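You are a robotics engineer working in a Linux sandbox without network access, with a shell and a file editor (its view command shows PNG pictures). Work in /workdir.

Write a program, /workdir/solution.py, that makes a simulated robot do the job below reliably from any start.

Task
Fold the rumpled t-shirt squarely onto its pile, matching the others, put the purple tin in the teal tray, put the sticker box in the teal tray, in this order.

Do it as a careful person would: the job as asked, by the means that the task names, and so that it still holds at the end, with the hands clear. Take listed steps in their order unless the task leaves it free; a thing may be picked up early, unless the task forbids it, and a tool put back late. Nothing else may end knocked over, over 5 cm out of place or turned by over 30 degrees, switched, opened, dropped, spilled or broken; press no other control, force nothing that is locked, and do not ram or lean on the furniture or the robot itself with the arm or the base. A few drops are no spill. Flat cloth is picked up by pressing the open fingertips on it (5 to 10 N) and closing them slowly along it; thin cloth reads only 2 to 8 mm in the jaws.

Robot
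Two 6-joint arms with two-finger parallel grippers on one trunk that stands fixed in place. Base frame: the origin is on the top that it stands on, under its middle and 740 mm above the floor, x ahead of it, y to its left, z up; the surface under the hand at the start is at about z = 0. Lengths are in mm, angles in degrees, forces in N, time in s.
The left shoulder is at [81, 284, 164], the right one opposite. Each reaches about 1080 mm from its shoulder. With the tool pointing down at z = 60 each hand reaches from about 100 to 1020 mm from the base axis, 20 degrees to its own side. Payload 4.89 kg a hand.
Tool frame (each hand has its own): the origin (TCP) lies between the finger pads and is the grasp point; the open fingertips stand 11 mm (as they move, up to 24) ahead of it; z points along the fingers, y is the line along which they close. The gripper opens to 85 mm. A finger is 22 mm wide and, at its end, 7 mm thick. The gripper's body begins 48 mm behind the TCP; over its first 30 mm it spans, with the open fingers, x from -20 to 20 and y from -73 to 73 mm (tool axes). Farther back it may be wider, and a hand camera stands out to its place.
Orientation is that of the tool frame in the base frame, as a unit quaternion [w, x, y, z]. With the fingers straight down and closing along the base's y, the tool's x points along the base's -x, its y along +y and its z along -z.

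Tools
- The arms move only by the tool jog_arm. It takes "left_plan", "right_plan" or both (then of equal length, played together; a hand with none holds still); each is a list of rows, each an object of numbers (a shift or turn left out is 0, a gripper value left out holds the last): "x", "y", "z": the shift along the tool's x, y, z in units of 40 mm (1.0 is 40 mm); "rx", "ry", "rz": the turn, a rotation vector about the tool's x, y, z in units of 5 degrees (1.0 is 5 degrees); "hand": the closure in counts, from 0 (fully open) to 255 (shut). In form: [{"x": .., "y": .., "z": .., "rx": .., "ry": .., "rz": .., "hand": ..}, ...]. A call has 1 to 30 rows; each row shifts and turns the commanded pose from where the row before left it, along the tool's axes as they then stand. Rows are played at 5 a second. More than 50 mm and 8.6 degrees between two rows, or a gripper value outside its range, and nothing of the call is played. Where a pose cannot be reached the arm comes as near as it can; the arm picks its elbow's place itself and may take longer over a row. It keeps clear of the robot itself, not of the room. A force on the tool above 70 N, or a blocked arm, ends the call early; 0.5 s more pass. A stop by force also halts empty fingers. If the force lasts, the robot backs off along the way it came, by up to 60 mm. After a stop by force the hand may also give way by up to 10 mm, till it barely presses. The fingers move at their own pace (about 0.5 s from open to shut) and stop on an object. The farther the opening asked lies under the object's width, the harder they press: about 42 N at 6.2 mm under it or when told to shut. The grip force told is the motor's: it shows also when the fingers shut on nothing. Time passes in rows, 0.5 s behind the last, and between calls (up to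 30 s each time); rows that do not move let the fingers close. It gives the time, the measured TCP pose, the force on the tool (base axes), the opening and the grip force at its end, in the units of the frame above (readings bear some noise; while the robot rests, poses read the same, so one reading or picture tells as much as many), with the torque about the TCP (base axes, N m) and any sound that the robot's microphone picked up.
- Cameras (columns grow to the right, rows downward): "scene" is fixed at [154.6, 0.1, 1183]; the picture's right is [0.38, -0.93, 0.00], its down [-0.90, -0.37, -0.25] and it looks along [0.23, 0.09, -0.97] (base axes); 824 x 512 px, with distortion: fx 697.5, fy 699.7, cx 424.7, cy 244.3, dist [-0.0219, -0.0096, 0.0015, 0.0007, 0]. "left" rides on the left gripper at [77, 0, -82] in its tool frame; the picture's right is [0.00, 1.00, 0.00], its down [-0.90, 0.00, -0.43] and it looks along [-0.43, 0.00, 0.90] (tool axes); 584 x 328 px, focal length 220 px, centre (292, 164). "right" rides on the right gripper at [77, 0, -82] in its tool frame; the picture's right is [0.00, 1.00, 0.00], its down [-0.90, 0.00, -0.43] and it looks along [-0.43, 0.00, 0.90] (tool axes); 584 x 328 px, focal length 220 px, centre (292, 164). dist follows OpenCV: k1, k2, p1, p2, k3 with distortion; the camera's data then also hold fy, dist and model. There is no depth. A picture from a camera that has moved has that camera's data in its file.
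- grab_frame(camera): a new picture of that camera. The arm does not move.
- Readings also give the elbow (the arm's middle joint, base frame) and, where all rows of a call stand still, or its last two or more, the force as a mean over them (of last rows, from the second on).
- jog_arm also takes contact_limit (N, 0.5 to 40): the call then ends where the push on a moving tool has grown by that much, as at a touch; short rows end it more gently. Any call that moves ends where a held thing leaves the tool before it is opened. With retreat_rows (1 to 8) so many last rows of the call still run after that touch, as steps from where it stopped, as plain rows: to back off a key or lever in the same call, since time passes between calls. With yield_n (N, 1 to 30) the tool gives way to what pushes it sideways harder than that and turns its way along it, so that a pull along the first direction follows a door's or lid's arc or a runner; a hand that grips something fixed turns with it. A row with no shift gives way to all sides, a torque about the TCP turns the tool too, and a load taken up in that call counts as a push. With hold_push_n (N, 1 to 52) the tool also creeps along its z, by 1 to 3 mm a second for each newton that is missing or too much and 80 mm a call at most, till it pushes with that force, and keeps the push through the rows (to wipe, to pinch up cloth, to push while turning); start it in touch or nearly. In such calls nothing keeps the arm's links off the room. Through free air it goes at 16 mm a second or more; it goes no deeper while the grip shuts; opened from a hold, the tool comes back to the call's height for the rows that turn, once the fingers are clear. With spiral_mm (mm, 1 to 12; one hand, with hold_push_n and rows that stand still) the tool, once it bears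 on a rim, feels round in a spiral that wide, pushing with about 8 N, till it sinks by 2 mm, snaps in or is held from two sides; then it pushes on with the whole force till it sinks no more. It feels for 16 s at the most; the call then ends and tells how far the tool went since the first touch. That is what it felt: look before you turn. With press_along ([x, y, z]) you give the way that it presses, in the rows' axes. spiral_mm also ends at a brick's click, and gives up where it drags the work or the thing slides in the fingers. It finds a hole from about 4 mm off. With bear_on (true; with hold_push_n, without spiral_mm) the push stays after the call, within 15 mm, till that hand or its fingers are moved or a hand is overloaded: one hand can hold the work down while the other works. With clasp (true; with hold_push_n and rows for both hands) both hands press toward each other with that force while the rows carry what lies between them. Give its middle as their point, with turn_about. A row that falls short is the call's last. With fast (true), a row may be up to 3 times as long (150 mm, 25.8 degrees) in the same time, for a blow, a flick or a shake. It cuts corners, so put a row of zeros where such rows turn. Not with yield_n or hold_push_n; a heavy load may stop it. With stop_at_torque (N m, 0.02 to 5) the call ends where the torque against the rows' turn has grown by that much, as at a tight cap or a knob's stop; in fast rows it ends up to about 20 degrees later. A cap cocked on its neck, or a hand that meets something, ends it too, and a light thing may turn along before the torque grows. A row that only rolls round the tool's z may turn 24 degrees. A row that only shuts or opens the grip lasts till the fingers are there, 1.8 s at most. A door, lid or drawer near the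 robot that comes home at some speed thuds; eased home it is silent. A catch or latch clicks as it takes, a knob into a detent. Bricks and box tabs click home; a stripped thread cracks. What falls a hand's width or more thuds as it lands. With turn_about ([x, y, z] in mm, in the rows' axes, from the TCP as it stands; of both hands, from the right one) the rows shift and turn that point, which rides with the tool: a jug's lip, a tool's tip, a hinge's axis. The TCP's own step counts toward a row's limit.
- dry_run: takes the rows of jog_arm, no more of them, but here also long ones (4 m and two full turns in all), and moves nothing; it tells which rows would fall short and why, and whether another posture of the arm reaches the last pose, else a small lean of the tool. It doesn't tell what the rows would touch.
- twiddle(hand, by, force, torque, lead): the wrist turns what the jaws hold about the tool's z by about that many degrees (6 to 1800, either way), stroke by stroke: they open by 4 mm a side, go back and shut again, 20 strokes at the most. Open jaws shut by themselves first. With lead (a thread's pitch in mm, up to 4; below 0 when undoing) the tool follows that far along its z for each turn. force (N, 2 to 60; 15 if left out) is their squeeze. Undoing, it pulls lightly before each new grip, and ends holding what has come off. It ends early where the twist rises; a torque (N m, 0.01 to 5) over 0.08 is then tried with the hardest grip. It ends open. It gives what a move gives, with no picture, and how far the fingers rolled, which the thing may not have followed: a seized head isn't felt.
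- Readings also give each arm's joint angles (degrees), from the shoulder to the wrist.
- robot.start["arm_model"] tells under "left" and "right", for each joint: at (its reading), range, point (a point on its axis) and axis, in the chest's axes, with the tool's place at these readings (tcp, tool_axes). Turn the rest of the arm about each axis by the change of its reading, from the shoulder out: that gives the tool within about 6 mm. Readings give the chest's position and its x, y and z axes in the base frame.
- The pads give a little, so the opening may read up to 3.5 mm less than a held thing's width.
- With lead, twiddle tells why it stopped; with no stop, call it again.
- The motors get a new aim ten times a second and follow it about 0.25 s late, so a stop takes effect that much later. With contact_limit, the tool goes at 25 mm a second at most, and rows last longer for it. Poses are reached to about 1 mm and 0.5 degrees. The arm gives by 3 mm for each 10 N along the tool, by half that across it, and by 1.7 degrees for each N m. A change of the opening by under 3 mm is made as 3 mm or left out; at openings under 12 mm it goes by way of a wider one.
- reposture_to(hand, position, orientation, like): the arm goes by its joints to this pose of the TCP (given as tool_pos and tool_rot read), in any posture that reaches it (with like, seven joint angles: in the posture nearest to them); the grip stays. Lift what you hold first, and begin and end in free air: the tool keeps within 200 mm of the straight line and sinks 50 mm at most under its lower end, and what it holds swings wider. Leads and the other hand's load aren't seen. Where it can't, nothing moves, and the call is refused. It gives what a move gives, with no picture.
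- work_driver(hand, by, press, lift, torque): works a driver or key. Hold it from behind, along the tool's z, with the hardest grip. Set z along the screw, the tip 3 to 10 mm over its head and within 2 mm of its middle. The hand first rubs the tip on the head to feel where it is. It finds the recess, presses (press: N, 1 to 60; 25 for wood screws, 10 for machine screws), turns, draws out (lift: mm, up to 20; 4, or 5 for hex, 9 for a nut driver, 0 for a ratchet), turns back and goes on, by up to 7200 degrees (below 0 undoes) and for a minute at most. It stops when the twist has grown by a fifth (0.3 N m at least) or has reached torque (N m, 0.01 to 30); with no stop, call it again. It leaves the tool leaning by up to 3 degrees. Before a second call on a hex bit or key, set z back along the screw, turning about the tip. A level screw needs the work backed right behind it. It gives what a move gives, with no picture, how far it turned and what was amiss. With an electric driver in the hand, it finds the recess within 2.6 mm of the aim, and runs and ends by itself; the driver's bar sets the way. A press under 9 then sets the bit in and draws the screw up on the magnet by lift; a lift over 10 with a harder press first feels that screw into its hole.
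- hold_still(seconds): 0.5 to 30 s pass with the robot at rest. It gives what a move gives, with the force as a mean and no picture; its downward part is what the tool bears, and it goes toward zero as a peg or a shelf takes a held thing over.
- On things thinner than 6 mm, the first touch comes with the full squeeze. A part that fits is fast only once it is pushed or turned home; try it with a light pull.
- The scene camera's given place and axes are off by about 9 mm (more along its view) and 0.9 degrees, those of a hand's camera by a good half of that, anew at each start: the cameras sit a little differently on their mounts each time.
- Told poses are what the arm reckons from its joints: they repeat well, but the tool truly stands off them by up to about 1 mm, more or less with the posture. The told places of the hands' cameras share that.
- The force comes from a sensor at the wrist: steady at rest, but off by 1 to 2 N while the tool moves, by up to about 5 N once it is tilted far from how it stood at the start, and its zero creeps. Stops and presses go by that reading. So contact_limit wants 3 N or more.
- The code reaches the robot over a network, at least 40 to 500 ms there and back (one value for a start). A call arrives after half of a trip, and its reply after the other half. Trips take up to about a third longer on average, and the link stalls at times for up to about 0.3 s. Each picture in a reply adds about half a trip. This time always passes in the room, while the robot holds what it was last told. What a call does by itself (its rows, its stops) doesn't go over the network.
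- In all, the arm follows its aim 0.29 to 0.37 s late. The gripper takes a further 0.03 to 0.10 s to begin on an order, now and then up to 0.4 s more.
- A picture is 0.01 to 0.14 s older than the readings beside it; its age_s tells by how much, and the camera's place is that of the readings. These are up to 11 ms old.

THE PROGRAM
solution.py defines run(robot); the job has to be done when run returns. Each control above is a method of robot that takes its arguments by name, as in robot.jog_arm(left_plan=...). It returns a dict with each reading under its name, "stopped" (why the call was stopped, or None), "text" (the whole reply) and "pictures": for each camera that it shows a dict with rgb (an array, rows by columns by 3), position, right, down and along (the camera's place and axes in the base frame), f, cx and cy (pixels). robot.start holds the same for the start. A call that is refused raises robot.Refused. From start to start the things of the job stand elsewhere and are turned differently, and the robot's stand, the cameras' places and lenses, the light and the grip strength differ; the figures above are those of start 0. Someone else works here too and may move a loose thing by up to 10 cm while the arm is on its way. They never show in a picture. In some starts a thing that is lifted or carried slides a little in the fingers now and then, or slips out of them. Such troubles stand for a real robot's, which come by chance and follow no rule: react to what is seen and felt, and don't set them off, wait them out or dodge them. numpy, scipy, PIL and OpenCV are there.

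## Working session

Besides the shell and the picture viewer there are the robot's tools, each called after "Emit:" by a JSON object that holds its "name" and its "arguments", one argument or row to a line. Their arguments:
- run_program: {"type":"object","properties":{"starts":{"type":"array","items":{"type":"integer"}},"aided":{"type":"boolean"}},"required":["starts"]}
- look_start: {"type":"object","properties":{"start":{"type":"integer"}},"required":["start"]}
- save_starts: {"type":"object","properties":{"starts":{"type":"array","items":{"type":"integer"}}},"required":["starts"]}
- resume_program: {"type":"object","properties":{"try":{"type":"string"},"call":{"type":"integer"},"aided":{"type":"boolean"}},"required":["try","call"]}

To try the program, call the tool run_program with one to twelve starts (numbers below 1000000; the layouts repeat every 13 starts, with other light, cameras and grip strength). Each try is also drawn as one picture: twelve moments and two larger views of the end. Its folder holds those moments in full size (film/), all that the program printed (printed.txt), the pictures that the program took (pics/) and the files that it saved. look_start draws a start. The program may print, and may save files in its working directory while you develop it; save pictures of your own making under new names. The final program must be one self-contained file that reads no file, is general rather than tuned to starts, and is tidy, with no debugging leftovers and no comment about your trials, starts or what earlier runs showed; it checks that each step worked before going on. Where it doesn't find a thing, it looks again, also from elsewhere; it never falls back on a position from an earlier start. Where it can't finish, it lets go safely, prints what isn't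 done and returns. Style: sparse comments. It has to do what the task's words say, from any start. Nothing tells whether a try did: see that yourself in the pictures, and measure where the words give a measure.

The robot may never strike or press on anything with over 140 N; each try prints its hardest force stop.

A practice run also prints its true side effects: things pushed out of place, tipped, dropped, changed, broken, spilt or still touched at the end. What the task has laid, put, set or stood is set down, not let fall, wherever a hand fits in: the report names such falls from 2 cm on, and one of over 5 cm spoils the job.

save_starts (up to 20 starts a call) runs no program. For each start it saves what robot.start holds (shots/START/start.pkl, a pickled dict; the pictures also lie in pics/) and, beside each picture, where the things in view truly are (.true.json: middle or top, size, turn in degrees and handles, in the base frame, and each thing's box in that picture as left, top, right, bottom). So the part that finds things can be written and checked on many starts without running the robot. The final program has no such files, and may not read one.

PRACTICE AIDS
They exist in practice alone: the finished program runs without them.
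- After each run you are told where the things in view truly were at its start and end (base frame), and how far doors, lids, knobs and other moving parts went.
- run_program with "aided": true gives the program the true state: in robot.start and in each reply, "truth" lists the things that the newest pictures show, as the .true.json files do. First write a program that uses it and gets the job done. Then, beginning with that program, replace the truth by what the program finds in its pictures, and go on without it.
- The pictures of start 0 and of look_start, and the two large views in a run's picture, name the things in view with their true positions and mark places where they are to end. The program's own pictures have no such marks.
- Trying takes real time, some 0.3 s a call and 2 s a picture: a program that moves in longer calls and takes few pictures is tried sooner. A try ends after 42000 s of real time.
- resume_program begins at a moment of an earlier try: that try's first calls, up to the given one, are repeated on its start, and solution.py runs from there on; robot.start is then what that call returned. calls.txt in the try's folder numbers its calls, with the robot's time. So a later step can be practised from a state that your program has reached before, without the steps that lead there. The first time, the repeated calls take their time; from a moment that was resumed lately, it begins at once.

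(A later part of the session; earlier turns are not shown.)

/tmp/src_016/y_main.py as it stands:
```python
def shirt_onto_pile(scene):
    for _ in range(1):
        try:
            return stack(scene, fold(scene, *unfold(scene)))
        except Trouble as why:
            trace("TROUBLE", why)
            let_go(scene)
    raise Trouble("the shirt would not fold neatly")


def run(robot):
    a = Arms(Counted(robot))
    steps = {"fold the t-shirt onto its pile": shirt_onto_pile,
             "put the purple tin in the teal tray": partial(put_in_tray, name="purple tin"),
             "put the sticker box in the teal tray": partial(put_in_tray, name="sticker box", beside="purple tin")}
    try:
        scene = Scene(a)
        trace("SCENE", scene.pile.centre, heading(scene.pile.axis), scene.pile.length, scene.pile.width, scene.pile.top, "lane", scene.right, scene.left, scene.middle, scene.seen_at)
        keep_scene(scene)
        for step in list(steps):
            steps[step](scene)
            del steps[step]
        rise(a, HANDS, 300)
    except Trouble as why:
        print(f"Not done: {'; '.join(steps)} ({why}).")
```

View /workdir/pics/v.png

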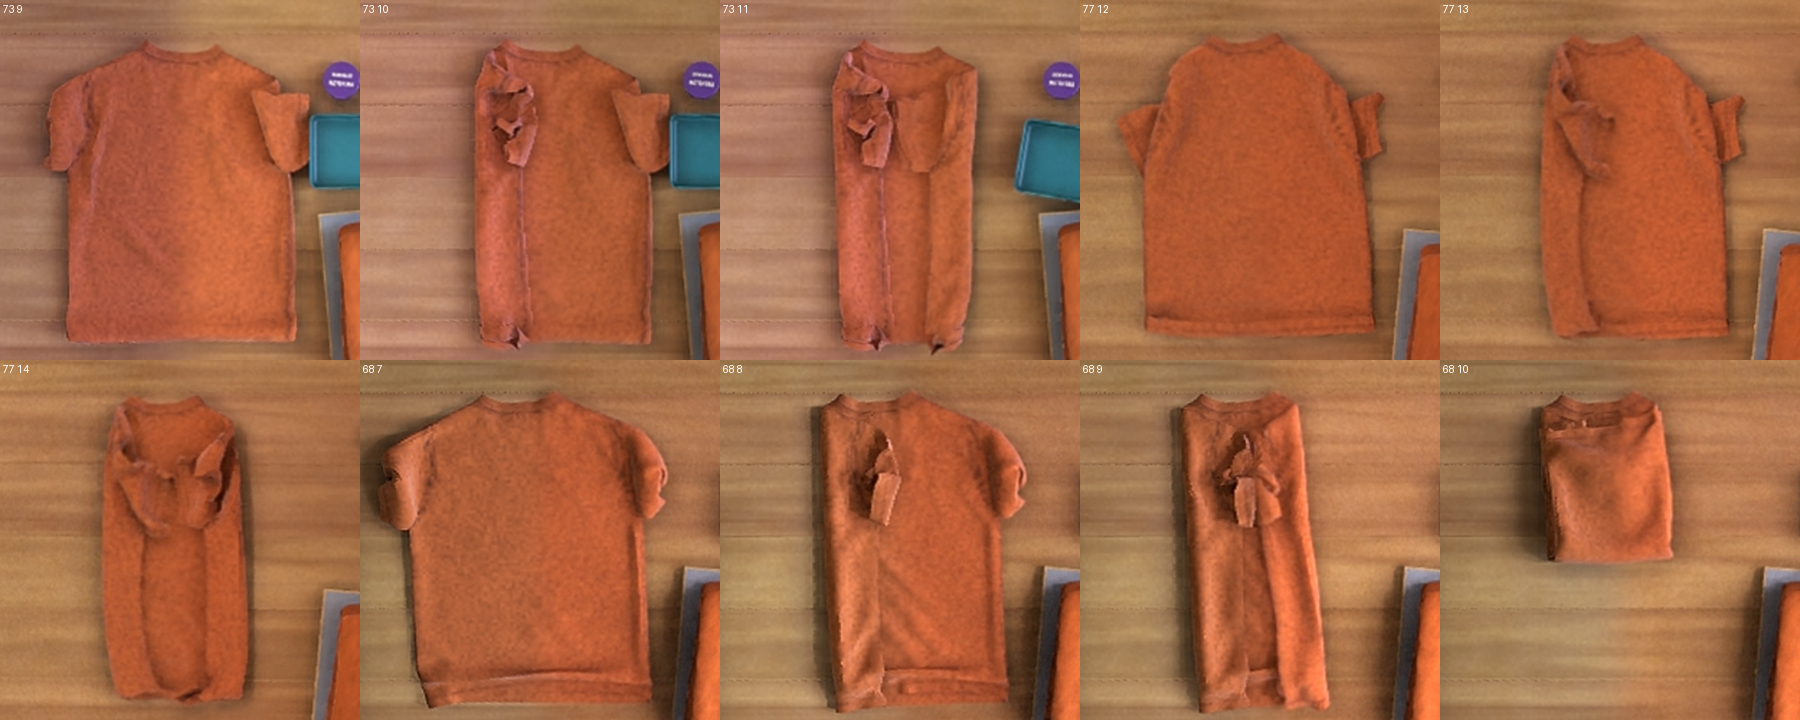

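View /workdir/runs/019_start68/film.png

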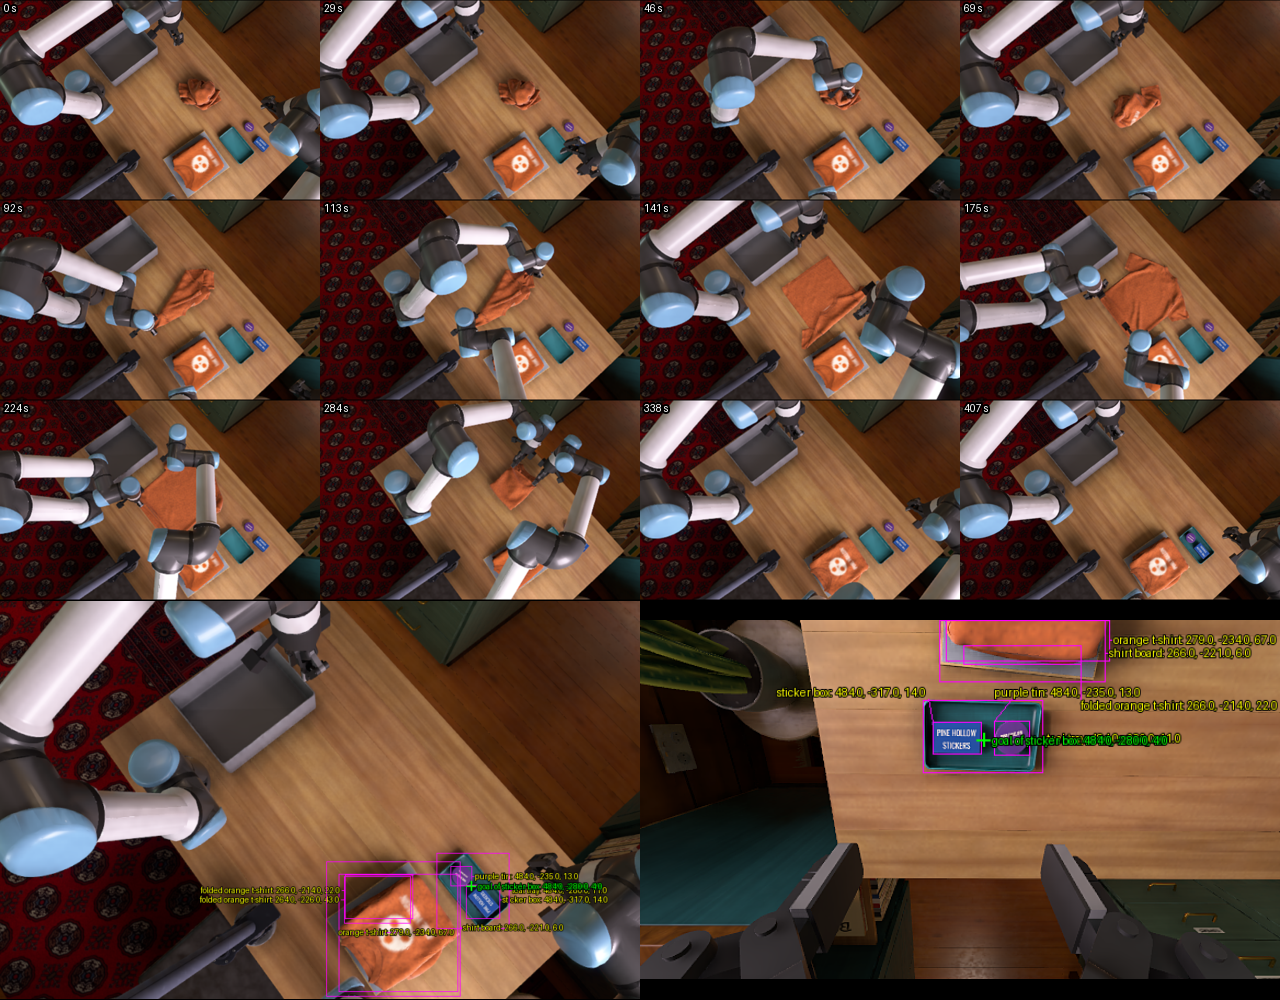

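```bash
cd /workdir; ls; wc -l src/*.py dev/*.py; cat src/a_geom.py src/b_arms.py
```

```text
__pycache__
dev
pics
runs
shots
solution.py
src
start0
    69 src/a_geom.py
   240 src/b_arms.py
   148 src/c_cloth.py
   147 src/d_see.py
   115 src/e_scene.py
    81 src/f_shirt.py
   144 src/g_unfold.py
    77 src/h_fold.py
   107 src/i_items.py
    31 src/y_main.py
    44 dev/dbg.py
    20 dev/e1.py
    28 dev/e10.py
    11 dev/e11.py
     3 dev/e12.py
    13 dev/e13.py
     1 dev/e14.py
    22 dev/e2.py
    16 dev/e3.py
    57 dev/e4.py
    35 dev/e5.py
    39 dev/e6.py
    16 dev/e7.py
    32 dev/e8.py
    15 dev/e9.py
    12 dev/exp.py
    11 dev/fake.py
    35 dev/kin.py
    34 dev/ks.py
    16 dev/kz.py
    13 dev/load.py
   137 dev/motion.py
    20 dev/see.py
    14 dev/sheet.py
    19 dev/t1.py
    11 dev/t10.py
    62 dev/t11.py
    16 dev/t12.py
    31 dev/t13.py
    15 dev/t14.py
    26 dev/t15.py
    12 dev/t16.py
    13 dev/t17.py
     6 dev/t18.py
     9 dev/t19.py
     4 dev/t2.py
    15 dev/t20.py
    10 dev/t3.py
    29 dev/t4.py
    31 dev/t5.py
    23 dev/t6.py
    19 dev/t7.py
    10 dev/t8.py
    22 dev/t9.py
  2186 total
"""Folds the rumpled t-shirt onto its pile, then puts the tin and the sticker box in the tray."""
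import copy
import itertools
import math
from functools import partial

import cv2
import numpy as np
from scipy import ndimage as ndi
from scipy.optimize import least_squares
from scipy.spatial.transform import Rotation as Rot

HANDS = ("left", "right")
OTHER = {"left": "right", "right": "left"}
SIDE = {"left": 1, "right": -1}
TIP = 24.0  # shut fingertips, ahead of the TCP
LOW = 30.0  # the height allowed for the tray and the small things
PATIENCE = 430  # seconds to spend on the shirt


class Trouble(Exception):
    """A step could not be made or did not work."""


def vec(*a):
    return np.array(a, float)


def norm(v):
    return float(np.linalg.norm(v))


def unit(v):
    return np.asarray(v, float) / max(norm(v), 1e-9)


def perp(v):
    return vec(-v[1], v[0])


def heading(v):
    return math.degrees(math.atan2(v[1], v[0]))


def bearing(deg):
    return vec(math.cos(math.radians(deg)), math.sin(math.radians(deg)))


def wrap(deg, period=360):
    return (deg + period / 2) % period - period / 2


def turn(axis, deg):
    return Rot.from_rotvec(unit(axis) * math.radians(deg)).as_matrix()


def down(yaw=0.0, lean=0.0, towards=(1, 0)):
    """Fingers down, turned by yaw about the vertical, their tips leaning towards a direction."""
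    return turn((towards[1], -towards[0], 0), lean) @ turn((0, 0, 1), yaw) @ np.diag([-1.0, 1.0, -1.0])


def yaw_of(R):
    return heading(vec(R[1, 1] - R[0, 0], -R[1, 0] - R[0, 1]))


def angle_between(R, S):
    return math.degrees(math.acos(np.clip((np.trace(R.T @ S) - 1) / 2, -1, 1)))


class Chain:
    """One arm's kinematics and bulk, from the model that the robot tells."""

    def __init__(self, start, hand):
        m = start["arm_model"][hand]
        axes, origin = np.array(start["chest axes"], float).T, np.array(start["chest position"], float)
        self.used = [i for i, a in enumerate(m["axis"]) if norm(a) > 0.5]
        self.at = np.array(m["at"], float)[self.used]
        self.range = np.array(m["range"], float)[self.used] + (3, -3)
        self.range[2] = np.clip(self.range[2], -157.5, 157.5)  # beyond this the forearm meets the upper arm
        self.point = np.array(m["point"], float)[self.used] @ axes.T + origin
        self.axis = np.array([unit(a) for a in np.array(m["axis"], float)[self.used] @ axes.T])
        self.tcp = axes @ np.array(m["tcp"], float) + origin
        self.rot = axes @ np.array(m["tool_axes"], float).T
        self.base = self.point[0]

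    def forward(self, q):
        R, t, points, axes = np.eye(3), np.zeros(3), [], []
        turns = Rot.from_rotvec(self.axis * np.radians(q - self.at)[:, None]).as_matrix()
        for p, a, S in zip(self.point, self.axis, turns):
            points.append(R @ p + t)
            axes.append(R @ a)
            R, t = R @ S, t + R @ (p - S @ p)
        return R @ self.tcp + t, R @ self.rot, np.array(points), np.array(axes)

    def solve(self, p, R, q):
        for _ in range(20):
            tcp, S, points, axes = self.forward(q)
            e = np.concatenate([p - tcp, 300 * Rot.from_matrix(R @ S.T).as_rotvec()])
            if norm(e) < 1:
                return q
            J = np.concatenate([np.cross(axes, tcp - points), 300 * axes], 1).T
            dq = np.degrees(J.T @ np.linalg.solve(J @ J.T + 100 * np.eye(6), e))
            q = np.clip(q + dq * min(1, 20 / np.abs(dq).max()), *self.range.T)
        return None

    def spheres(self, q, gap):
        """Centres and radii of spheres that cover the arm, from the shoulder to the hand."""
        tcp, R, P, _ = self.forward(q)
        x, y, z = R.T
        inward, wrist, half = unit(P[1] - P[0]), tcp - 242 * z, 28 + 0.4 * gap
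        links = [(P[0], P[1] + 15 * inward, 66, 3), (P[1], P[2] + 131 * inward, 56, 8), (P[2] + 146 * inward, P[2], 60, 3),
                 (P[2], P[3], 48, 9), (P[3], P[4] + 10 * inward, 46, 4), (P[4], wrist, 46, 3), (wrist - 10 * z, tcp - 110 * z, 44, 5),
                 (tcp + 45 * x - 95 * z, tcp + 80 * x - 90 * z, 28, 2), (tcp - 65 * z - half * y, tcp - 65 * z + half * y, 22, 4),
                 (tcp + 10 * z - gap / 2 * y, tcp + 10 * z + gap / 2 * y, 14, 3)]
        return (np.concatenate([np.linspace(a, b, n) for a, b, _, n in links]),
                np.concatenate([np.full(n, r) for _, _, r, n in links]))

    def stretch(self, p, R):
        """The distance from the shoulder to the first wrist joint at this pose."""
        wrist = p - 242 * R[:, 2] - self.base
        out = math.sqrt(max(norm(wrist[:2]) ** 2 - 133 ** 2, 0))
        ahead = bearing(heading(wrist) + np.sign(self.base[1]) * math.degrees(math.atan2(133, out)))
        along, up = unit((R[:2, 2] @ ahead, R[2, 2]))
        return math.hypot(out + 100 * up, wrist[2] - 100 * along)

    def reach_lean(self, p):
        """The least lean of the fingers, outwards or inwards, that keeps the elbow within its range at this place."""
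        out = p[:2] - self.base[:2]
        lean = np.radians(np.arange(-20, 90.0, 0.25))
        r = np.sqrt(np.maximum((norm(out) - 242 * np.sin(lean)) ** 2 - 133 ** 2, 0)) - 100 * np.cos(lean)
        span = np.hypot(r, p[2] + 242 * np.cos(lean) - 100 * np.sin(lean) - self.base[2])
        cost = np.abs(lean) + np.abs(span - np.clip(span, 175, 775))
        return turn((out[1], -out[0], 0), math.degrees(lean[np.argmin(cost)]))


class Arms:
    """Moves the hands along checked paths. A copy without a robot rehearses the same moves."""

    def __init__(self, robot):
        self.robot = robot
        self.chain = {h: Chain(robot.start, h) for h in HANDS}
        self.height = lambda xy: np.zeros(len(xy))
        self.aim, self.joints, self.opening, self.track = {}, {}, {}, []
        self.note(robot.start, HANDS)

    def note(self, reply, sync=()):
        self.last = reply
        for h in HANDS:
            w, x, y, z = reply[h + "_tool_rot"]
            if h in sync:
                self.aim[h] = vec(*reply[h + "_tool_pos"]), Rot.from_quat([x, y, z, w]).as_matrix()
            self.joints[h] = vec(*reply[h + "_joint angles"])[self.chain[h].used]
            self.opening[h] = reply[h + "_finger_gap"]

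    def pos(self, h):
        return self.aim[h][0].copy()

    def force(self, h):
        return vec(*self.last[h + "_contact_force"]) if self.robot else np.zeros(3)

    def holds(self, h):
        return not self.robot or self.opening[h] > 0.4

    def can(self, action):
        ghost = copy.copy(self)
        ghost.robot, ghost.track = None, []
        ghost.aim, ghost.joints, ghost.opening = dict(self.aim), dict(self.joints), dict(self.opening)
        try:
            action(ghost)
        except Trouble as why:
            trace("cannot", why)
            return False
        return not self.robot or self.robot_can(ghost.track)

    def robot_can(self, track):
        """Asks the robot about the last pose of each rehearsed move and about some on the way."""
        poses = sum(track, [])
        ends = set(np.cumsum([len(move) for move in track][:25]) - 1)
        picks = sorted(ends | set(np.linspace(0, len(poses) - 1, 30 - len(ends)).astype(int)))
        try:
            reply = self.robot.dry_run(**{h + "_plan": self.rows(h, [poses[i][h] for i in picks]) for h in HANDS})
        except self.robot.Refused as why:
            trace("dry refused", why)
            return True
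        if "would fall short" in reply["text"]:
            trace("VETO", reply["text"][:300], [[ii(poses[i][h][0]) for h in HANDS] for i in picks])
        return "would fall short" not in reply["text"]

    def first(self, actions):
        """Carries out the first of these actions that passes its rehearsal."""
        for action in actions:
            if self.can(action):
                return action(self)
        raise Trouble("no way to reach it")

    def clearance(self, bulk):
        (c, r), (d, s) = bulk["left"], bulk["right"]
        room = {"the other arm": (np.linalg.norm(c[:, None] - d, axis=2) - r[:, None] - s).min() - 30}
        for h, (c, r) in bulk.items():
            room[h + " arm's own links"] = (np.linalg.norm(c[:14, None] - c[23:], axis=2) - r[:14, None] - r[23:]).min() - 5
            room["the base, " + h] = (np.linalg.norm(c[23:] - self.chain[h].base * (1, 1, 0.3), axis=1) - r[23:]).min() - 85
            room["the mast, " + h] = (np.hypot(c[:, 0], c[:, 1]) - r).min() - 32
            rim = c[:, None, :2] + 0.7 * r[:, None, None] * vec((0, 0), (1, 0), (-1, 0), (0, 1), (0, -1))
            top = self.height(rim.reshape(-1, 2)).reshape(-1, 5).max(1)
            above = c[:, 2] - r - top
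            room["things on the table, " + h] = above[:-3].min() - 4
            room["things at the fingers, " + h] = np.where(top[-3:] > 0, above[-3:], 50).min() + 7
        return room

    def check(self, paths):
        joints, opening = dict(self.joints), dict(self.opening)
        bulk = {h: self.chain[h].spheres(joints[h], opening[h]) for h in HANDS}
        before = self.clearance(bulk)
        for row in zip(*paths.values()):
            for h, (p, R, gap) in zip(paths, row):
                q = self.chain[h].solve(p, R, joints[h])
                if q is None or np.abs(q - joints[h]).max() > 35:
                    raise Trouble(f"the {h} hand cannot reach {np.round(p)}")
                joints[h], opening[h] = q, opening[h] if gap is None else gap
                bulk[h] = self.chain[h].spheres(q, opening[h])
            for what, room in self.clearance(bulk).items():
                if room < min(0, before[what] - 3):
                    raise Trouble(f"too near {what} at {np.round(row[0][0])}")
        return joints, opening

    def rows(self, h, poses):
        p, R = self.aim[h]
        out = []
        for q, S, gap in poses:
            values = *(R.T @ (q - p) / 40), *np.degrees(Rot.from_matrix(R.T @ S).as_rotvec()) / 5
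            out.append(dict(zip(("x", "y", "z", "rx", "ry", "rz"), map(float, values))))
            if gap is not None:
                out[-1]["hand"] = float(np.clip(255 * (1 - gap / 85), 0, 255))
            p, R = q, S
        return out

    def play(self, paths, **options):
        """Returns False where a contact limit ended the move."""
        joints, opening = self.check(paths)
        if not self.robot:
            self.joints, self.opening = joints, opening
            self.track.append([{h: (*self.aim[h], None) for h in HANDS} | dict(zip(paths, row)) for row in zip(*paths.values())])
            self.aim.update({h: path[-1][:2] for h, path in paths.items()})
            return True
        for i in range(0, len(next(iter(paths.values()))), 30):
            part = {h: path[i:i + 30] for h, path in paths.items()}
            try:
                reply = self.robot.jog_arm(**{h + "_plan": self.rows(h, p) for h, p in part.items()}, **options)
            except self.robot.Refused as why:
                raise Trouble(f"move refused: {why}")
            self.aim.update({h: p[-1][:2] for h, p in part.items()})
            pushed = part if "hold_push_n" in options else ()
            astray = [h for h in part if h not in pushed and norm(self.aim[h][0] - reply[h + "_tool_pos"]) > 15]
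            self.note(reply, HANDS if reply["stopped"] else astray or pushed)
            trace_move(self, part, options)
            if reply["stopped"] and "contact_limit" in options:
                return False
            if reply["stopped"] or astray:
                raise Trouble(reply["stopped"] or "a hand fell short")
        return True

    def path(self, legs, step, spin, ease, reach):
        """A leg is {hand: (position, rotation, gap)}; what is None or left out stays."""
        hands = [h for h in HANDS if any(h in leg for leg in legs)]
        lean = {h: self.chain[h].reach_lean if reach else lambda p: np.eye(3) for h in hands}
        now = {h: (self.aim[h][0], lean[h](self.aim[h][0]).T @ self.aim[h][1]) for h in hands}
        paths = {h: [] for h in hands}
        for leg in legs:
            goal = {}
            for h in hands:
                (p, R), (q, S, gap) = now[h], (tuple(leg.get(h, ())) + (None,) * 3)[:3]
                q, S = p if q is None else vec(*q), R if S is None else S
                goal[h] = q, S, self.swing(h, p, R, q, S), gap

            def at(h, s):
                (p, R), (q, _, (roll, tilt), gap) = now[h], goal[h]
                place = p + (q - p) * s
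                return place, lean[h](place) @ Rot.from_rotvec(tilt * s).as_matrix() @ R @ turn((0, 0, 1), roll * s), gap

            grid = np.linspace(0, 1, 17)
            cost = np.zeros(len(grid) - 1)
            for h in hands:
                fine = [at(h, s) for s in grid]
                cost = np.maximum(cost, [max(norm(b[0] - a[0]) / step, angle_between(a[1], b[1]) / spin) for a, b in zip(fine, fine[1:])])
            total = np.concatenate([[0], np.cumsum(cost + 1e-6)])
            n = max(1, math.ceil(total[-1] - 1e-3))
            pace = np.concatenate([[0.33, 0.67], np.ones(max(n - 2, 0)), [0.67, 0.33]]) if ease else np.ones(n)
            for s in np.interp(np.cumsum(pace) / pace.sum() * total[-1], total, grid):
                for h in hands:
                    paths[h].append(at(h, s))
            now = {h: goal[h][:2] for h in hands}
        return paths

    def swing(self, h, p, R, q, S):
        """Splits a turn into a tilt and a roll that stays within the last joint's range."""
        axis = np.cross(R[:, 2], S[:, 2])
        tilt = unit(axis) * math.atan2(norm(axis), R[:, 2] @ S[:, 2])
        rest = (Rot.from_rotvec(tilt).as_matrix() @ R).T @ S
        roll = heading(rest[:, 0])
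        if abs(roll) > 60:
            out = [heading(v[:2] - self.chain[h].base[:2]) + SIDE[h] * 15 for v in (p, q)]
            yaw = [wrap(yaw_of(M) - o) + o for M, o in zip((R, S), out)]
            roll += 360 * round((yaw[0] - yaw[1] - roll) / 360)
        return roll, tilt

    def move(self, *legs, step=45.0, spin=7.5, ease=False, reach=True, **options):
        return self.play(self.path(legs, step, spin, ease, reach), **options)
```

```bash
cd /workdir; cat src/c_cloth.py src/g_unfold.py
```

```text
def tip_at(p, R, gap=None):
    return vec(*p) - TIP * R[:, 2], R, gap


def rise(a, hands, z):
    low = [h for h in hands if a.pos(h)[2] < z - 5]
    if low:
        a.first([lambda a, lean=lean: a.move({h: ((*a.pos(h)[:2], z), None if lean else down(yaw_of(a.aim[h][1]))) for h in low})
                 for lean in (True, False)])


def park(a, h):
    place = vec(400, 285, 470) if h == "left" else vec(430, -430, 450)
    if norm(a.pos(h) - place) > 20:
        rise(a, [h], 170)
        a.move({h: (place, down(), 30)})


def travel(a, goals):
    """Takes hands to poses over the table, with the idle one out of the way."""
    rise(a, HANDS, 150)
    over = {h: ((*p[:2], max(p[2], 150)), R, gap) for h, (p, R, gap) in goals.items()}
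    idle = [h for h in HANDS if h not in goals]
    ways = [[over]] if idle else [[over], *([{h: over[h]} for h in order] for order in (HANDS, HANDS[::-1]))]

    def go(a, parked, way):
        for h in parked:
            park(a, h)
        a.move(*way, goals)

    a.first([partial(go, parked=parked, way=way) for parked in (idle, HANDS, HANDS[::-1]) for way in ways])


def pinch(a, spots, gap=26, z=0.0):
    """Presses open fingertips on the cloth at {hand: (xy, rotation)} and closes them slowly."""
    touch = {h: tip_at((*xy, z + 9 + 11 * abs(R[2, 0])), a.chain[h].reach_lean(vec(*xy, z + 33)) @ R)[0] for h, (xy, R) in spots.items()}
    travel(a, {h: (touch[h] + (0, 0, 70), R, gap) for h, (xy, R) in spots.items()})
    gaps, hands = [gap, gap, *np.linspace(gap, 13, int((gap - 13) / 6) + 1), 0], list(spots)
    for push in (7, 9):
        a.move({h: (touch[h], None, gap) for h in hands})
        a.play({h: [(*a.aim[h], g) for g in gaps] for h in hands}, hold_push_n=push)
        hands = [h for h in hands if not a.holds(h)]
        if not hands:
            return
        a.move({h: (touch[h] + (0, 0, 15),) for h in hands})
    held(a, spots)


def held(a, hands):
    if not all(a.holds(h) for h in hands):
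        raise Trouble("no cloth in the fingers")


def release(a, hands, gap=22, back=32, reach=True):
    a.move({h: (None, None, gap) for h in hands})
    clear = {h: a.pos(h) - back * a.aim[h][1][:, 2] + (0, 0, 8) for h in hands}
    a.move({h: (clear[h],) for h in hands}, {h: (clear[h] + (0, 0, 45),) for h in hands}, reach=reach)


def trail(a, hands, start, end, height, swing=0.0, span=0.0):
    """Lifts the held cloth till it hangs, draws it taut between two hands and trails it out from start to end."""
    first, last, way = a.pos(hands[0])[:2], a.pos(hands[-1])[:2], unit(end - start)
    centre, apart, before = (first + last) / 2, max(norm(first - last) - 20, 0), heading(first - last)
    yaw = {h: yaw_of(a.aim[h][1]) for h in hands}

    def hold(xy, z, share=1.0):
        return {h: ((*(xy + SIDE[h] * apart / 2 * bearing(before + share * swing)), z), down(yaw[h] + share * swing)) for h in hands}

    def pull():
        a.move(hold(start, height), {}, {})
        return (a.force("right") - a.force("left"))[:2] @ bearing(before + swing)

    steps = np.linspace(0, 1, 2 + int(abs(swing) / 20))[1:]
    a.move(hold(centre, 0.6 * height, 0), *[hold(centre + (start - centre) * s, height * min(0.8 + s, 1), s) for s in steps])
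    slack = pull()
    while apart < span:
        apart = min(apart + 14, span) if a.robot else span
        if pull() - slack > 4.5:
            break
    held(a, hands)
    a.move(hold(start, height - 20), hold(start + 70 * way, height - 90), hold(end - 80 * way, 70), hold(end, 34))
    held(a, hands)
    release(a, hands, 30)


def lay_by_two(a, grips, way, height, span, gap=26):
    """Pinches at {hand: xy} and trails the cloth out; returns where the hands let go.

    The way is a start, an end and the heading from the right hand to the left one.
    """
    start, end, after = way
    before = heading(grips["left"] - grips["right"])
    swing = wrap(after - before)
    natural = {h: heading(p - a.chain[h].base[:2]) + 15 * SIDE[h] - swing / 2 for h, p in grips.items()}
    pinch(a, {h: (p, down(natural[h] + wrap(before - natural[h], 180))) for h, p in grips.items()}, gap)
    trail(a, HANDS, start, end, height, swing, span)
    return [a.pos(h)[:2] for h in HANDS]


def fold_over(a, moves, lean, z=0.0, gap=26, land=14):
    """Pinches at the starts of {hand: (start, end, yaw)} and turns the cloth over to the ends."""
    pinch(a, {h: (p, down(yaw)) for h, (p, q, yaw) in moves.items()}, gap, z)
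    n = 6 + int(max(norm(q - p) for p, q, _ in moves.values()) / 70)
    legs = []
    for s in np.linspace(0, 1, n + 1)[1:]:
        legs.append({h: tip_at((*(p + (q - p) * (1 - math.cos(s * math.pi)) / 2),
                                z + 4 + 0.35 * norm(q - p) * math.sin(s * math.pi) + (land - 4) * s), down(yaw, lean * s, p - q))
                     for h, (p, q, yaw) in moves.items()})
    a.move(*legs)
    held(a, moves)
    release(a, list(moves))


def carry_to_pile(a, packet, pile, splay, pitch, dodge):
    """Lifts the packet by the corners of its fold and lays it, turned over, from the pile's collar end on."""
    half, length = packet.width / 2 - 17, packet.length

    def hold(centre, z, yaw, share, aside=0):
        axis, leg = bearing(yaw), {}
        for h in HANDS:
            tip = *(centre + (SIDE[h] * half - 0.2 * splay[h]) * perp(axis)), z
            for angle in np.arange(share * pitch[h], -25, -2.0):
                leg[h] = tip_at(tip, turn((*perp(axis), 0), angle) @ turn((*axis, 0), -splay[h] - aside * (h == "right")) @ down(yaw - 90 * SIDE[h]))
                if a.chain[h].stretch(*leg[h][:2]) < 788:
                    break
        return leg

    def follow(*keys, step):
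        keys = np.array([(*centre, *rest) for centre, *rest in keys])
        fine = np.concatenate([np.linspace(p, q, math.ceil(norm((q - p)[:3]) / step) + 1)[1:] for p, q in zip(keys, keys[1:])])
        a.move(*[hold(k[:2], *k[2:]) for k in fine], step=step + 8, reach=False)
        held(a, HANDS)

    fold, before, after = packet.centre - packet.axis * (length / 2 - 15), heading(packet.axis), heading(pile.axis)
    pinch(a, {h: ((p + TIP * R[:, 2])[:2], R) for h, (p, R, _) in hold(fold, 0, before, 0).items()}, 38, 6)
    high, collar = pile.top + length + 22, pile.centre - pile.axis * length / 2
    lifted = fold + packet.axis * 70, high, before, 0, 0
    near = collar + pile.axis * 45 + perp(pile.axis) * 25, high, after, 0.9, 0.7 * dodge
    over = collar, high - 8, after, 1, dodge
    follow(*[(fold + packet.axis * x, z, before, 0, 0) for x, z in ((0, 10), (10, 70), (40, 160))], lifted, step=35)
    follow(lifted, near, step=32)
    follow(near, over, step=12)
    a.move(*[{h: () for h in HANDS}] * 3, reach=False)
    laying = (0, length - 8, 1, 1), (18, length - 28, 1, 0.8), (95, length - 100, 0.9, 0), (length - 60, 55, 0.8, 0), (length - 15, 14, 0.7, 0)
    follow(over, *[(collar + pile.axis * x, pile.top + z, after, share, aside * dodge) for x, z, share, aside in laying], step=25)
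    release(a, HANDS, 30, reach=False)


def both_ways(p, q):
    """The two ways to give two places to the hands, the uncrossed one first."""
    return sorted([dict(left=p, right=q), dict(left=q, right=p)], key=lambda grips: grips["right"][1] - grips["left"][1])


def hands_for(p):
    return HANDS if p[1] > 0 else HANDS[::-1]


def ways_across(scene, height, overshoots):
    for overshoot, way, run in itertools.product(overshoots, (-1, 1) if scene.middle >= 0 else (1, -1), (height, height - 70)):
        end = np.clip(scene.middle + way * overshoot, scene.right + 50, scene.left - 50)
        start = np.clip(end - way * run, scene.right + 25, scene.left - 25)
        if abs(end - start) > 240:
            yield from ((vec(420, start), vec(420, end), after) for after in (180, 0)[::-way])


def ways_along(scene):
    return [(vec(scene.far - start, scene.middle + aside), vec(end, scene.middle + aside), 90) for aside in (0, -30) for start, end in ((30, 240), (70, 280))]


def drag_heap(scene, shirt):
    """Takes the heap by its topmost fold and draws it out towards the robot."""
    start, end = vec(580, scene.middle), vec(280, scene.middle)

    def drag(a, h):
        travel(a, {h: (vec(*shirt.centre, 190), down(), 50)})
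        for z in (75, 55, 38):
            a.move({h: ((*shirt.centre, z), None, 50)})
            a.move({h: (None, None, 0)})
            if a.holds(h):
                return trail(a, [h], start, end, 320)
        raise Trouble("no cloth in the fingers")

    scene.a.first([partial(drag, h=h) for h in hands_for(shirt.centre)])
    return [end]


def drag_by(scene, grips):
    """Hangs the shirt from one place and trails it out, so that its lowest point lies farthest."""
    start, end = vec(scene.far - 70, scene.middle), vec(195, scene.middle)

    def drag(a, h, grip):
        pinch(a, {h: (grip, down())}, z=a.height(grip[None])[0])
        trail(a, [h], start, end, 560)

    scene.a.first([partial(drag, h=h, grip=grip) for grip in grips for h in hands_for(grip)])
    return [end]


def drag_by_tip(scene, shirt, tip):
    return drag_by(scene, [shirt.inside(tip, depth) for depth in (19, 45, 70)])


def drag_off_pile(scene):
    return drag_by(scene, [scene.pile.at(x, y) for x, y in ((75, 55), (30, 30))])


def lay_pair(scene, shirt, tips):
    """Stretches the shirt between two of its tips and lays it out; returns where these now lie."""
    ways = [(way, 400, 480) for way in ways_across(scene, 400, (170, 110))] + [(way, 490, 340) for way in ways_along(scene)]
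    return scene.a.first([partial(lay_by_two, grips=grips, way=way, height=height, span=span)
                          for depth in (19, 45) for way, height, span in ways
                          for grips in both_ways(*(shirt.inside(tip, depth) for tip in tips))])


def lay_by_hem(scene, shirt, hem):
    """Lays the shirt face down with its hem towards the robot, or else sideways for a change of hands."""
    u = unit(hem[1] - hem[0])
    p, q = hem[0] + 18 * (u - perp(u)), hem[1] - 18 * (u + perp(u))
    grips = dict(left=p, right=q) if shirt.face_up(hem) else dict(left=q, right=p)
    ways = [(grips, (vec(scene.far, scene.middle + aside), vec(250, scene.middle + aside), 90)) for aside in (0, -15, 15)]
    ways += [(grips, way) for way in ways_across(scene, 480, (110, 50)) for grips in both_ways(p, q)]
    return scene.a.first([partial(lay_by_two, grips=grips, way=way, height=500, span=302, gap=32) for grips, way in ways])


def next_pair(shirt, ends):
    """The tip that trailed farthest behind the hands, with the more pointed of the ends that they held."""
    way = shirt.away_from(ends)
    tip, end = shirt.tip(way), min(map(shirt.end_near, ends), key=lambda end: len(shirt.around(end, 60)))
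    return [tip, end] if (tip - ends[0]) @ way > 130 else None


def unfold(scene, stage):
    """Works the shirt into lying flat and face down; returns it with the frame of its body."""
    ends, pairs, hems, near_misses, stuck = [], 0, 0, 0, 0
    for attempt in itertools.takewhile(lambda _: scene.a.last["clock"] < PATIENCE, itertools.count()):
        try:
            shirt = scene.shirt()
            hem = shirt and stuck < 2 and stage != "folded" and shirt.hem()
            trace("STAGE", attempt, stage, "area", shirt and shirt.area, "hem", hem and [ii(p) for p in hem], "up", hem and shirt.face_up(hem))
            if hem and not shirt.face_up(hem) and shirt.away_from(hem)[0] > 0.97 and norm((hem[0] + hem[1]) / 2 - (240, scene.middle)) < 45:
                body = shirt.spread(hem, min(near_misses / 3, 1))
                if body:
                    return shirt, body
                near_misses += 1
            pair = shirt and stage == "laid" and pairs < 4 and next_pair(shirt, ends)
            if not shirt:
                stage, ends = "drawn", drag_off_pile(scene)
            elif hem and hems < 4 and (stage != "hemmed" or norm(hem[1] - hem[0]) > 285):
                stage, ends, hems = "hemmed", lay_by_hem(scene, shirt, hem), hems + 1
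            elif stage == "hemmed":
                stage, ends, hems = "laid", lay_pair(scene, shirt, shirt.sleeves(ends)), 0
            elif pair:
                stage, ends, pairs = "laid", lay_pair(scene, shirt, pair), pairs + 1
            elif stage == "hung":
                stage, ends, pairs = "laid", lay_pair(scene, shirt, [shirt.end_near(ends[0]), shirt.farthest(ends[0])]), 0
            elif stage == "drawn":
                stage, ends, hems = "hung", drag_by_tip(scene, shirt, shirt.farthest(ends[0])), 0
            elif stage == "heap" and shirt.area < 33000 and not stuck:
                stage, ends = "drawn", drag_heap(scene, shirt)
            else:
                stage, ends = "drawn", drag_by_tip(scene, shirt, shirt.tip(bearing(137 * attempt)))
            stuck = 0
        except Trouble as why:
            trace("TROUBLE", why)
            stuck += 1
            if let_go(scene) or stuck > 1:
                stage = "heap"
            if stuck > 5:
                raise
    raise Trouble("the shirt would not lie flat")


def let_go(scene):
    """Sets down in the free lane whatever cloth is still held; tells whether there was any."""
    a = scene.a
    hands = [h for h in HANDS if 0.4 < a.opening[h] < 18]
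    if hands:
        centre = np.mean([a.pos(h) for h in hands], 0)
        lift = vec(0, 0, max(330 - centre[2], 0))
        ways = [[lift, vec(470, scene.middle, 330) - centre, vec(400, scene.middle, 40) - centre],
                [vec(0, 0, 45 + a.height(centre[None, :2])[0] - centre[2])], [np.zeros(3)]]

        def set_down(a, shifts):
            for h in HANDS:
                if h not in hands:
                    park(a, h)
            a.move(*[{h: (a.pos(h) + shift,) for h in hands} for shift in shifts])

        a.first([partial(set_down, shifts=shifts) for shifts in ways])
        release(a, hands, 40)
    rise(a, HANDS, 150)
    return bool(hands)
```

```bash
cd /workdir; cat src/h_fold.py src/f_shirt.py src/y_main.py
```

```text
def fold_side(scene, shirt, body, side):
    """Folds one side with its sleeve onto the back."""
    local = body.local(shirt.points) * (1, side)
    edge = local[local[:, 0] < 45, 1].max()
    sleeve = local[np.abs(local[:, 0] - body.length + 95) < 12, 1].max()
    corner = local[local[:, 1] > edge - 35, 0].min() + 15, edge - 8

    def moves(hands, out):
        starts = corner, (body.length - 95, min(sleeve - 13, out))
        return {h: (body.at(x, side * y), body.at(x, side * (scene.pile.width + 7 - y)), 0) for h, (x, y) in zip(hands, starts)}

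    scene.a.first([partial(fold_over, moves=moves(hands, out), lean=lean)
                   for out in (182, 165, 150, 135) for lean in (45, 30, 15) for hands in (HANDS[::side], HANDS[::-side])])


def measure(scene, axis):
    """The shirt and the rectangle around it, with its length along the given axis."""
    shirt = scene.shirt()
    if shirt is None:
        raise Trouble("the shirt was not found")
    rect = Rect.around(shirt.mask)
    if abs(rect.axis @ axis) < 0.7:
        rect = Rect(rect.centre, perp(rect.axis), rect.width, rect.length)
    rect.axis = rect.axis * np.sign(rect.axis @ axis)
    trace("RECT", ii(rect.centre), round(heading(rect.axis), 1), round(rect.length), round(rect.width), round(shirt.area / rect.length / rect.width, 3))
    return shirt, rect


def fold_hem(scene, shirt, strip):
    """Folds the hem up towards the collar."""
    local, moves = strip.local(shirt.points), {}
    line = strip.length / 2 - scene.pile.length - 16
    for h in HANDS:
        y = SIDE[h] * ((local[local[:, 0] < 50 - strip.length / 2, 1] * SIDE[h]).max() - 14)
        x = local[np.abs(local[:, 1] - y) < 10, 0].min() + 9
        moves[h] = strip.at(x, y), strip.at(2 * line - x, y), heading(strip.axis) - 90 * SIDE[h]
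    scene.a.first([partial(fold_over, moves=moves, lean=lean, z=3, land=22) for lean in (45, 35, 25, 10)])


def fold(scene, shirt, body):
    """Folds the flat shirt to the pile's size and returns the packet's rectangle."""
    pile = scene.pile
    fold_side(scene, shirt, body, 1)
    shirt, _ = measure(scene, body.axis)
    fold_side(scene, shirt, body, -1)
    shirt, strip = measure(scene, body.axis)
    if not -18 < strip.width - pile.width < 16 or shirt.area < 0.88 * strip.length * strip.width:
        raise Trouble("the sides are not folded squarely")
    fold_hem(scene, shirt, strip)
    shirt, packet = measure(scene, body.axis)
    if packet.width - pile.width > 16 or not -14 < packet.length - pile.length < 20 or shirt.area < 0.85 * packet.length * packet.width:
        raise Trouble("the hem is not folded squarely")
    return packet


def stack(scene, packet):
    styles = [((20, 20), (45, 45), 0), ((26, 20), (60, 45), 7), ((33, 18), (75, 45), 14), ((36, 20), (80, 50), 18)]
    scene.a.first([partial(carry_to_pile, packet=packet, pile=scene.pile, splay=dict(zip(HANDS, splay)), pitch=dict(zip(HANDS, pitch)), dodge=dodge)
                   for splay, pitch, dodge in styles])


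def check_pile(scene):
    """The shirt has to lie face up on the pile, even with its edges and with nothing sticking out."""
    pile = scene.pile
    views = scene.look_at_pile(pile.centre)
    keep("stacked", views)
    parts = blobs(pile_outline(views, pile.mask(80) & scene.table, pile.top + 16), 25000)
    logos = blobs(opened(pile.mask(-15) & (shares(views, pile.top + 22)[0]["cloth"] < 0.4), 3), 2000)
    if not parts or not logos or print_height(views, GRID[grown(logos[0], 10)]) < pile.top + 6:
        raise Trouble("the shirt does not lie face up on the pile")
    local, aside = pile.local(GRID[parts[0]]), pile.local(GRID[logos[0]].mean(0))[1]
    over = np.array([local.max(0), -local.min(0)]) - vec(pile.length, pile.width) / 2
    rows = np.abs(local[:, 0]) < pile.length / 2 - 25
    bulge = [(side * local[:, 1]).max() - 2 * (side * local[rows & (side * local[:, 1] > 0), 1]).mean() for side in (1, -1)]
    trace("PILE over [[far, left], [near, right]]", over.round().tolist(), "bulge", ii(bulge), "aside", round(aside), "logo", logos[0].sum() * 4, pile.local(GRID[logos[0]].mean(0)), "top", print_height(views, GRID[grown(logos[0], 10)]) - pile.top)
    if over.max() > 21 or over.sum(0).max() > 25 or max(bulge) > 14 or abs(aside) > 20:
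        raise Trouble("the shirt does not lie squarely on the pile")
class Shirt:
    """The shirt's outline on the table, with how pale and how creased it looks at each place."""

    def __init__(self, cloth, white, tops):
        self.mask = blobs(ndi.binary_fill_holes(closed(cloth | opened(white & filled(GRID[cloth]), 4), 4)))[0]
        self.points = GRID[self.mask]
        self.centre, self.area = self.points.mean(0), len(self.points) * CELL ** 2
        line = max(cv2.findContours(self.mask.astype(np.uint8), cv2.RETR_EXTERNAL, cv2.CHAIN_APPROX_NONE)[0], key=len)
        self.outline = CORNER - CELL * line[:, 0, ::-1]
        self.corners = CORNER - CELL * cv2.approxPolyDP(cv2.convexHull(line), 2.0, True)[:, 0, ::-1]
        red = mean_of(tops, lambda top: ndi.gaussian_filter(top.tint[..., 0], 1))
        self.pale = np.median(red[self.mask]) - red > 0.12
        self.creased = mean_of(tops, lambda top: np.abs(ndi.gaussian_filter(top.light, 1.5) - ndi.gaussian_filter(top.light, 6))) > 0.07

    def covers(self, origin, u, v, us, vs):
        points = origin + np.array(list(itertools.product(us, vs))) @ np.array([u, v])
        return sample(self.mask.astype(np.uint8), points).mean()

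    def around(self, place, radius):
        return self.points[np.linalg.norm(self.points - place, axis=1) < radius]

    def tip(self, way, among=None):
        points = self.outline if among is None else among
        reach = points @ unit(way)
        return points[reach > reach.max() - 1.5].mean(0)

    def farthest(self, place):
        return self.tip(self.outline[np.argmax(np.linalg.norm(self.outline - place, axis=1))] - place)

    def inside(self, tip, depth=19):
        """A place to pinch, a little way in from a point of the outline."""
        return tip + depth * unit(self.around(tip, depth + 26).mean(0) - tip)

    def end_near(self, place):
        """The shirt's end next to where a hand let go of it."""
        nearest = self.outline[np.argmin(np.linalg.norm(self.outline - place, axis=1))]
        return self.tip(place - self.centre, self.around(nearest, 45))

    def away_from(self, ends):
        """The direction from the line between two places towards the shirt's middle."""
        across = perp(unit(ends[1] - ends[0]))
        return across if (self.centre - ends[0]) @ across > 0 else -across

    def sleeves(self, hem):
        axis = self.away_from(hem)
        depth = (self.outline - hem[0]) @ axis
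        return [self.tip(side * perp(axis), self.outline[depth > 0.55 * depth.max()]) for side in (1, -1)]

    def hem(self):
        """The two ends of a straight edge about as long as the hem, with square corners; the body lies to the right of their line."""
        best, found = 1.76, None
        for p, q in itertools.permutations(self.corners, 2):
            size, u = norm(q - p), unit(q - p)
            v = -perp(u)
            if 245 < size < 345 and (self.centre - p) @ v > 0:
                along, deep = np.linspace(20, size - 20, 15), np.linspace(25, 190, 9)
                free = 1 - max(self.covers(p, u, v, along, (-24,)), *(self.covers(p, u, v, (x,), deep) for x in (-32, size + 32)))
                score = min(self.covers(p, u, v, half, deep) for half in (along[:3], along, along[-3:])) + free - abs(size - 318) / 1000
                if score > best:
                    best, found = score, (self.tip(-u - v, self.around(p, 45)), self.tip(u - v, self.around(q, 45)))
        return found

    def face_up(self, hem):
        chest = Rect((hem[0] + hem[1]) / 2 + 225 * self.away_from(hem), self.away_from(hem), 76, 150)
        return (self.pale & chest.mask() & grown(self.mask, -6)).sum() * CELL ** 2 > 120

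    def spread(self, hem, slack):
        """The body's frame, from the middle of the hem to that of the neck, where the shirt lies flat."""
        foot, axis = (hem[0] + hem[1]) / 2, self.away_from(hem)
        body = Rect(foot, axis, 0, norm(hem[1] - hem[0]))
        local = body.local(self.points)
        body.length = local[np.abs(local[:, 1]) < 100, 0].max()
        top = local[(local[:, 0] > body.length - 24) & (np.abs(local[:, 1]) < 130), 1]
        neck = (top.max() + top.min()) / 2
        body.axis = unit(body.at(body.length, neck) - foot)
        full = self.covers(foot, body.axis, perp(body.axis), np.linspace(15, body.length - 60, 30), np.linspace(-140, 140, 20))
        sleeves = min(local[:, 1].max(), -local[:, 1].min())
        creased = self.creased[Rect(body.at(150, 0), body.axis, 265, 250).mask()].mean()
        trace("spread", ii(foot), round(heading(body.axis), 1), "L", round(body.length), "W", round(body.width), "neck", round(neck), "full", round(full, 3), "sleeves", round(sleeves), "creased", round(creased, 3), "slack", slack)
        whole = body.length > 415 - 12 * slack and body.width > 302 - 8 * slack and full > 0.975 and sleeves > 172 - 8 * slack
        return body if whole and abs(neck) < 25 and creased < 0.1 + 0.12 * slack else None
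def shirt_onto_pile(scene):
    stage = "heap"
    while True:
        shirt, body = unfold(scene, stage)
        try:
            stack(scene, fold(scene, shirt, body))
            check_pile(scene)
            break
        except Trouble as why:
            trace("TROUBLE", why)
            let_go(scene)
            stage = "folded"
    scene.heights[scene.heights <= LOW] = 0
    scene.heights[scene.pile.mask(10)] = scene.pile.top + 35


def run(robot):
    a = Arms(Counted(robot))
    steps = {"fold the t-shirt onto its pile": shirt_onto_pile,
             "put the purple tin in the teal tray": partial(put_in_tray, name="purple tin"),
             "put the sticker box in the teal tray": partial(put_in_tray, name="sticker box", beside="purple tin")}
    try:
        scene = Scene(a)
        trace("SCENE", scene.pile.centre, heading(scene.pile.axis), scene.pile.length, scene.pile.width, scene.pile.top, "lane", scene.right, scene.left, scene.middle, scene.seen_at)
        keep_scene(scene)
        for step in list(steps):
            steps[step](scene)
            del steps[step]
        rise(a, HANDS, 300)
    except Trouble as why:
        print(f"Not done: {'; '.join(steps)} ({why}).")
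```

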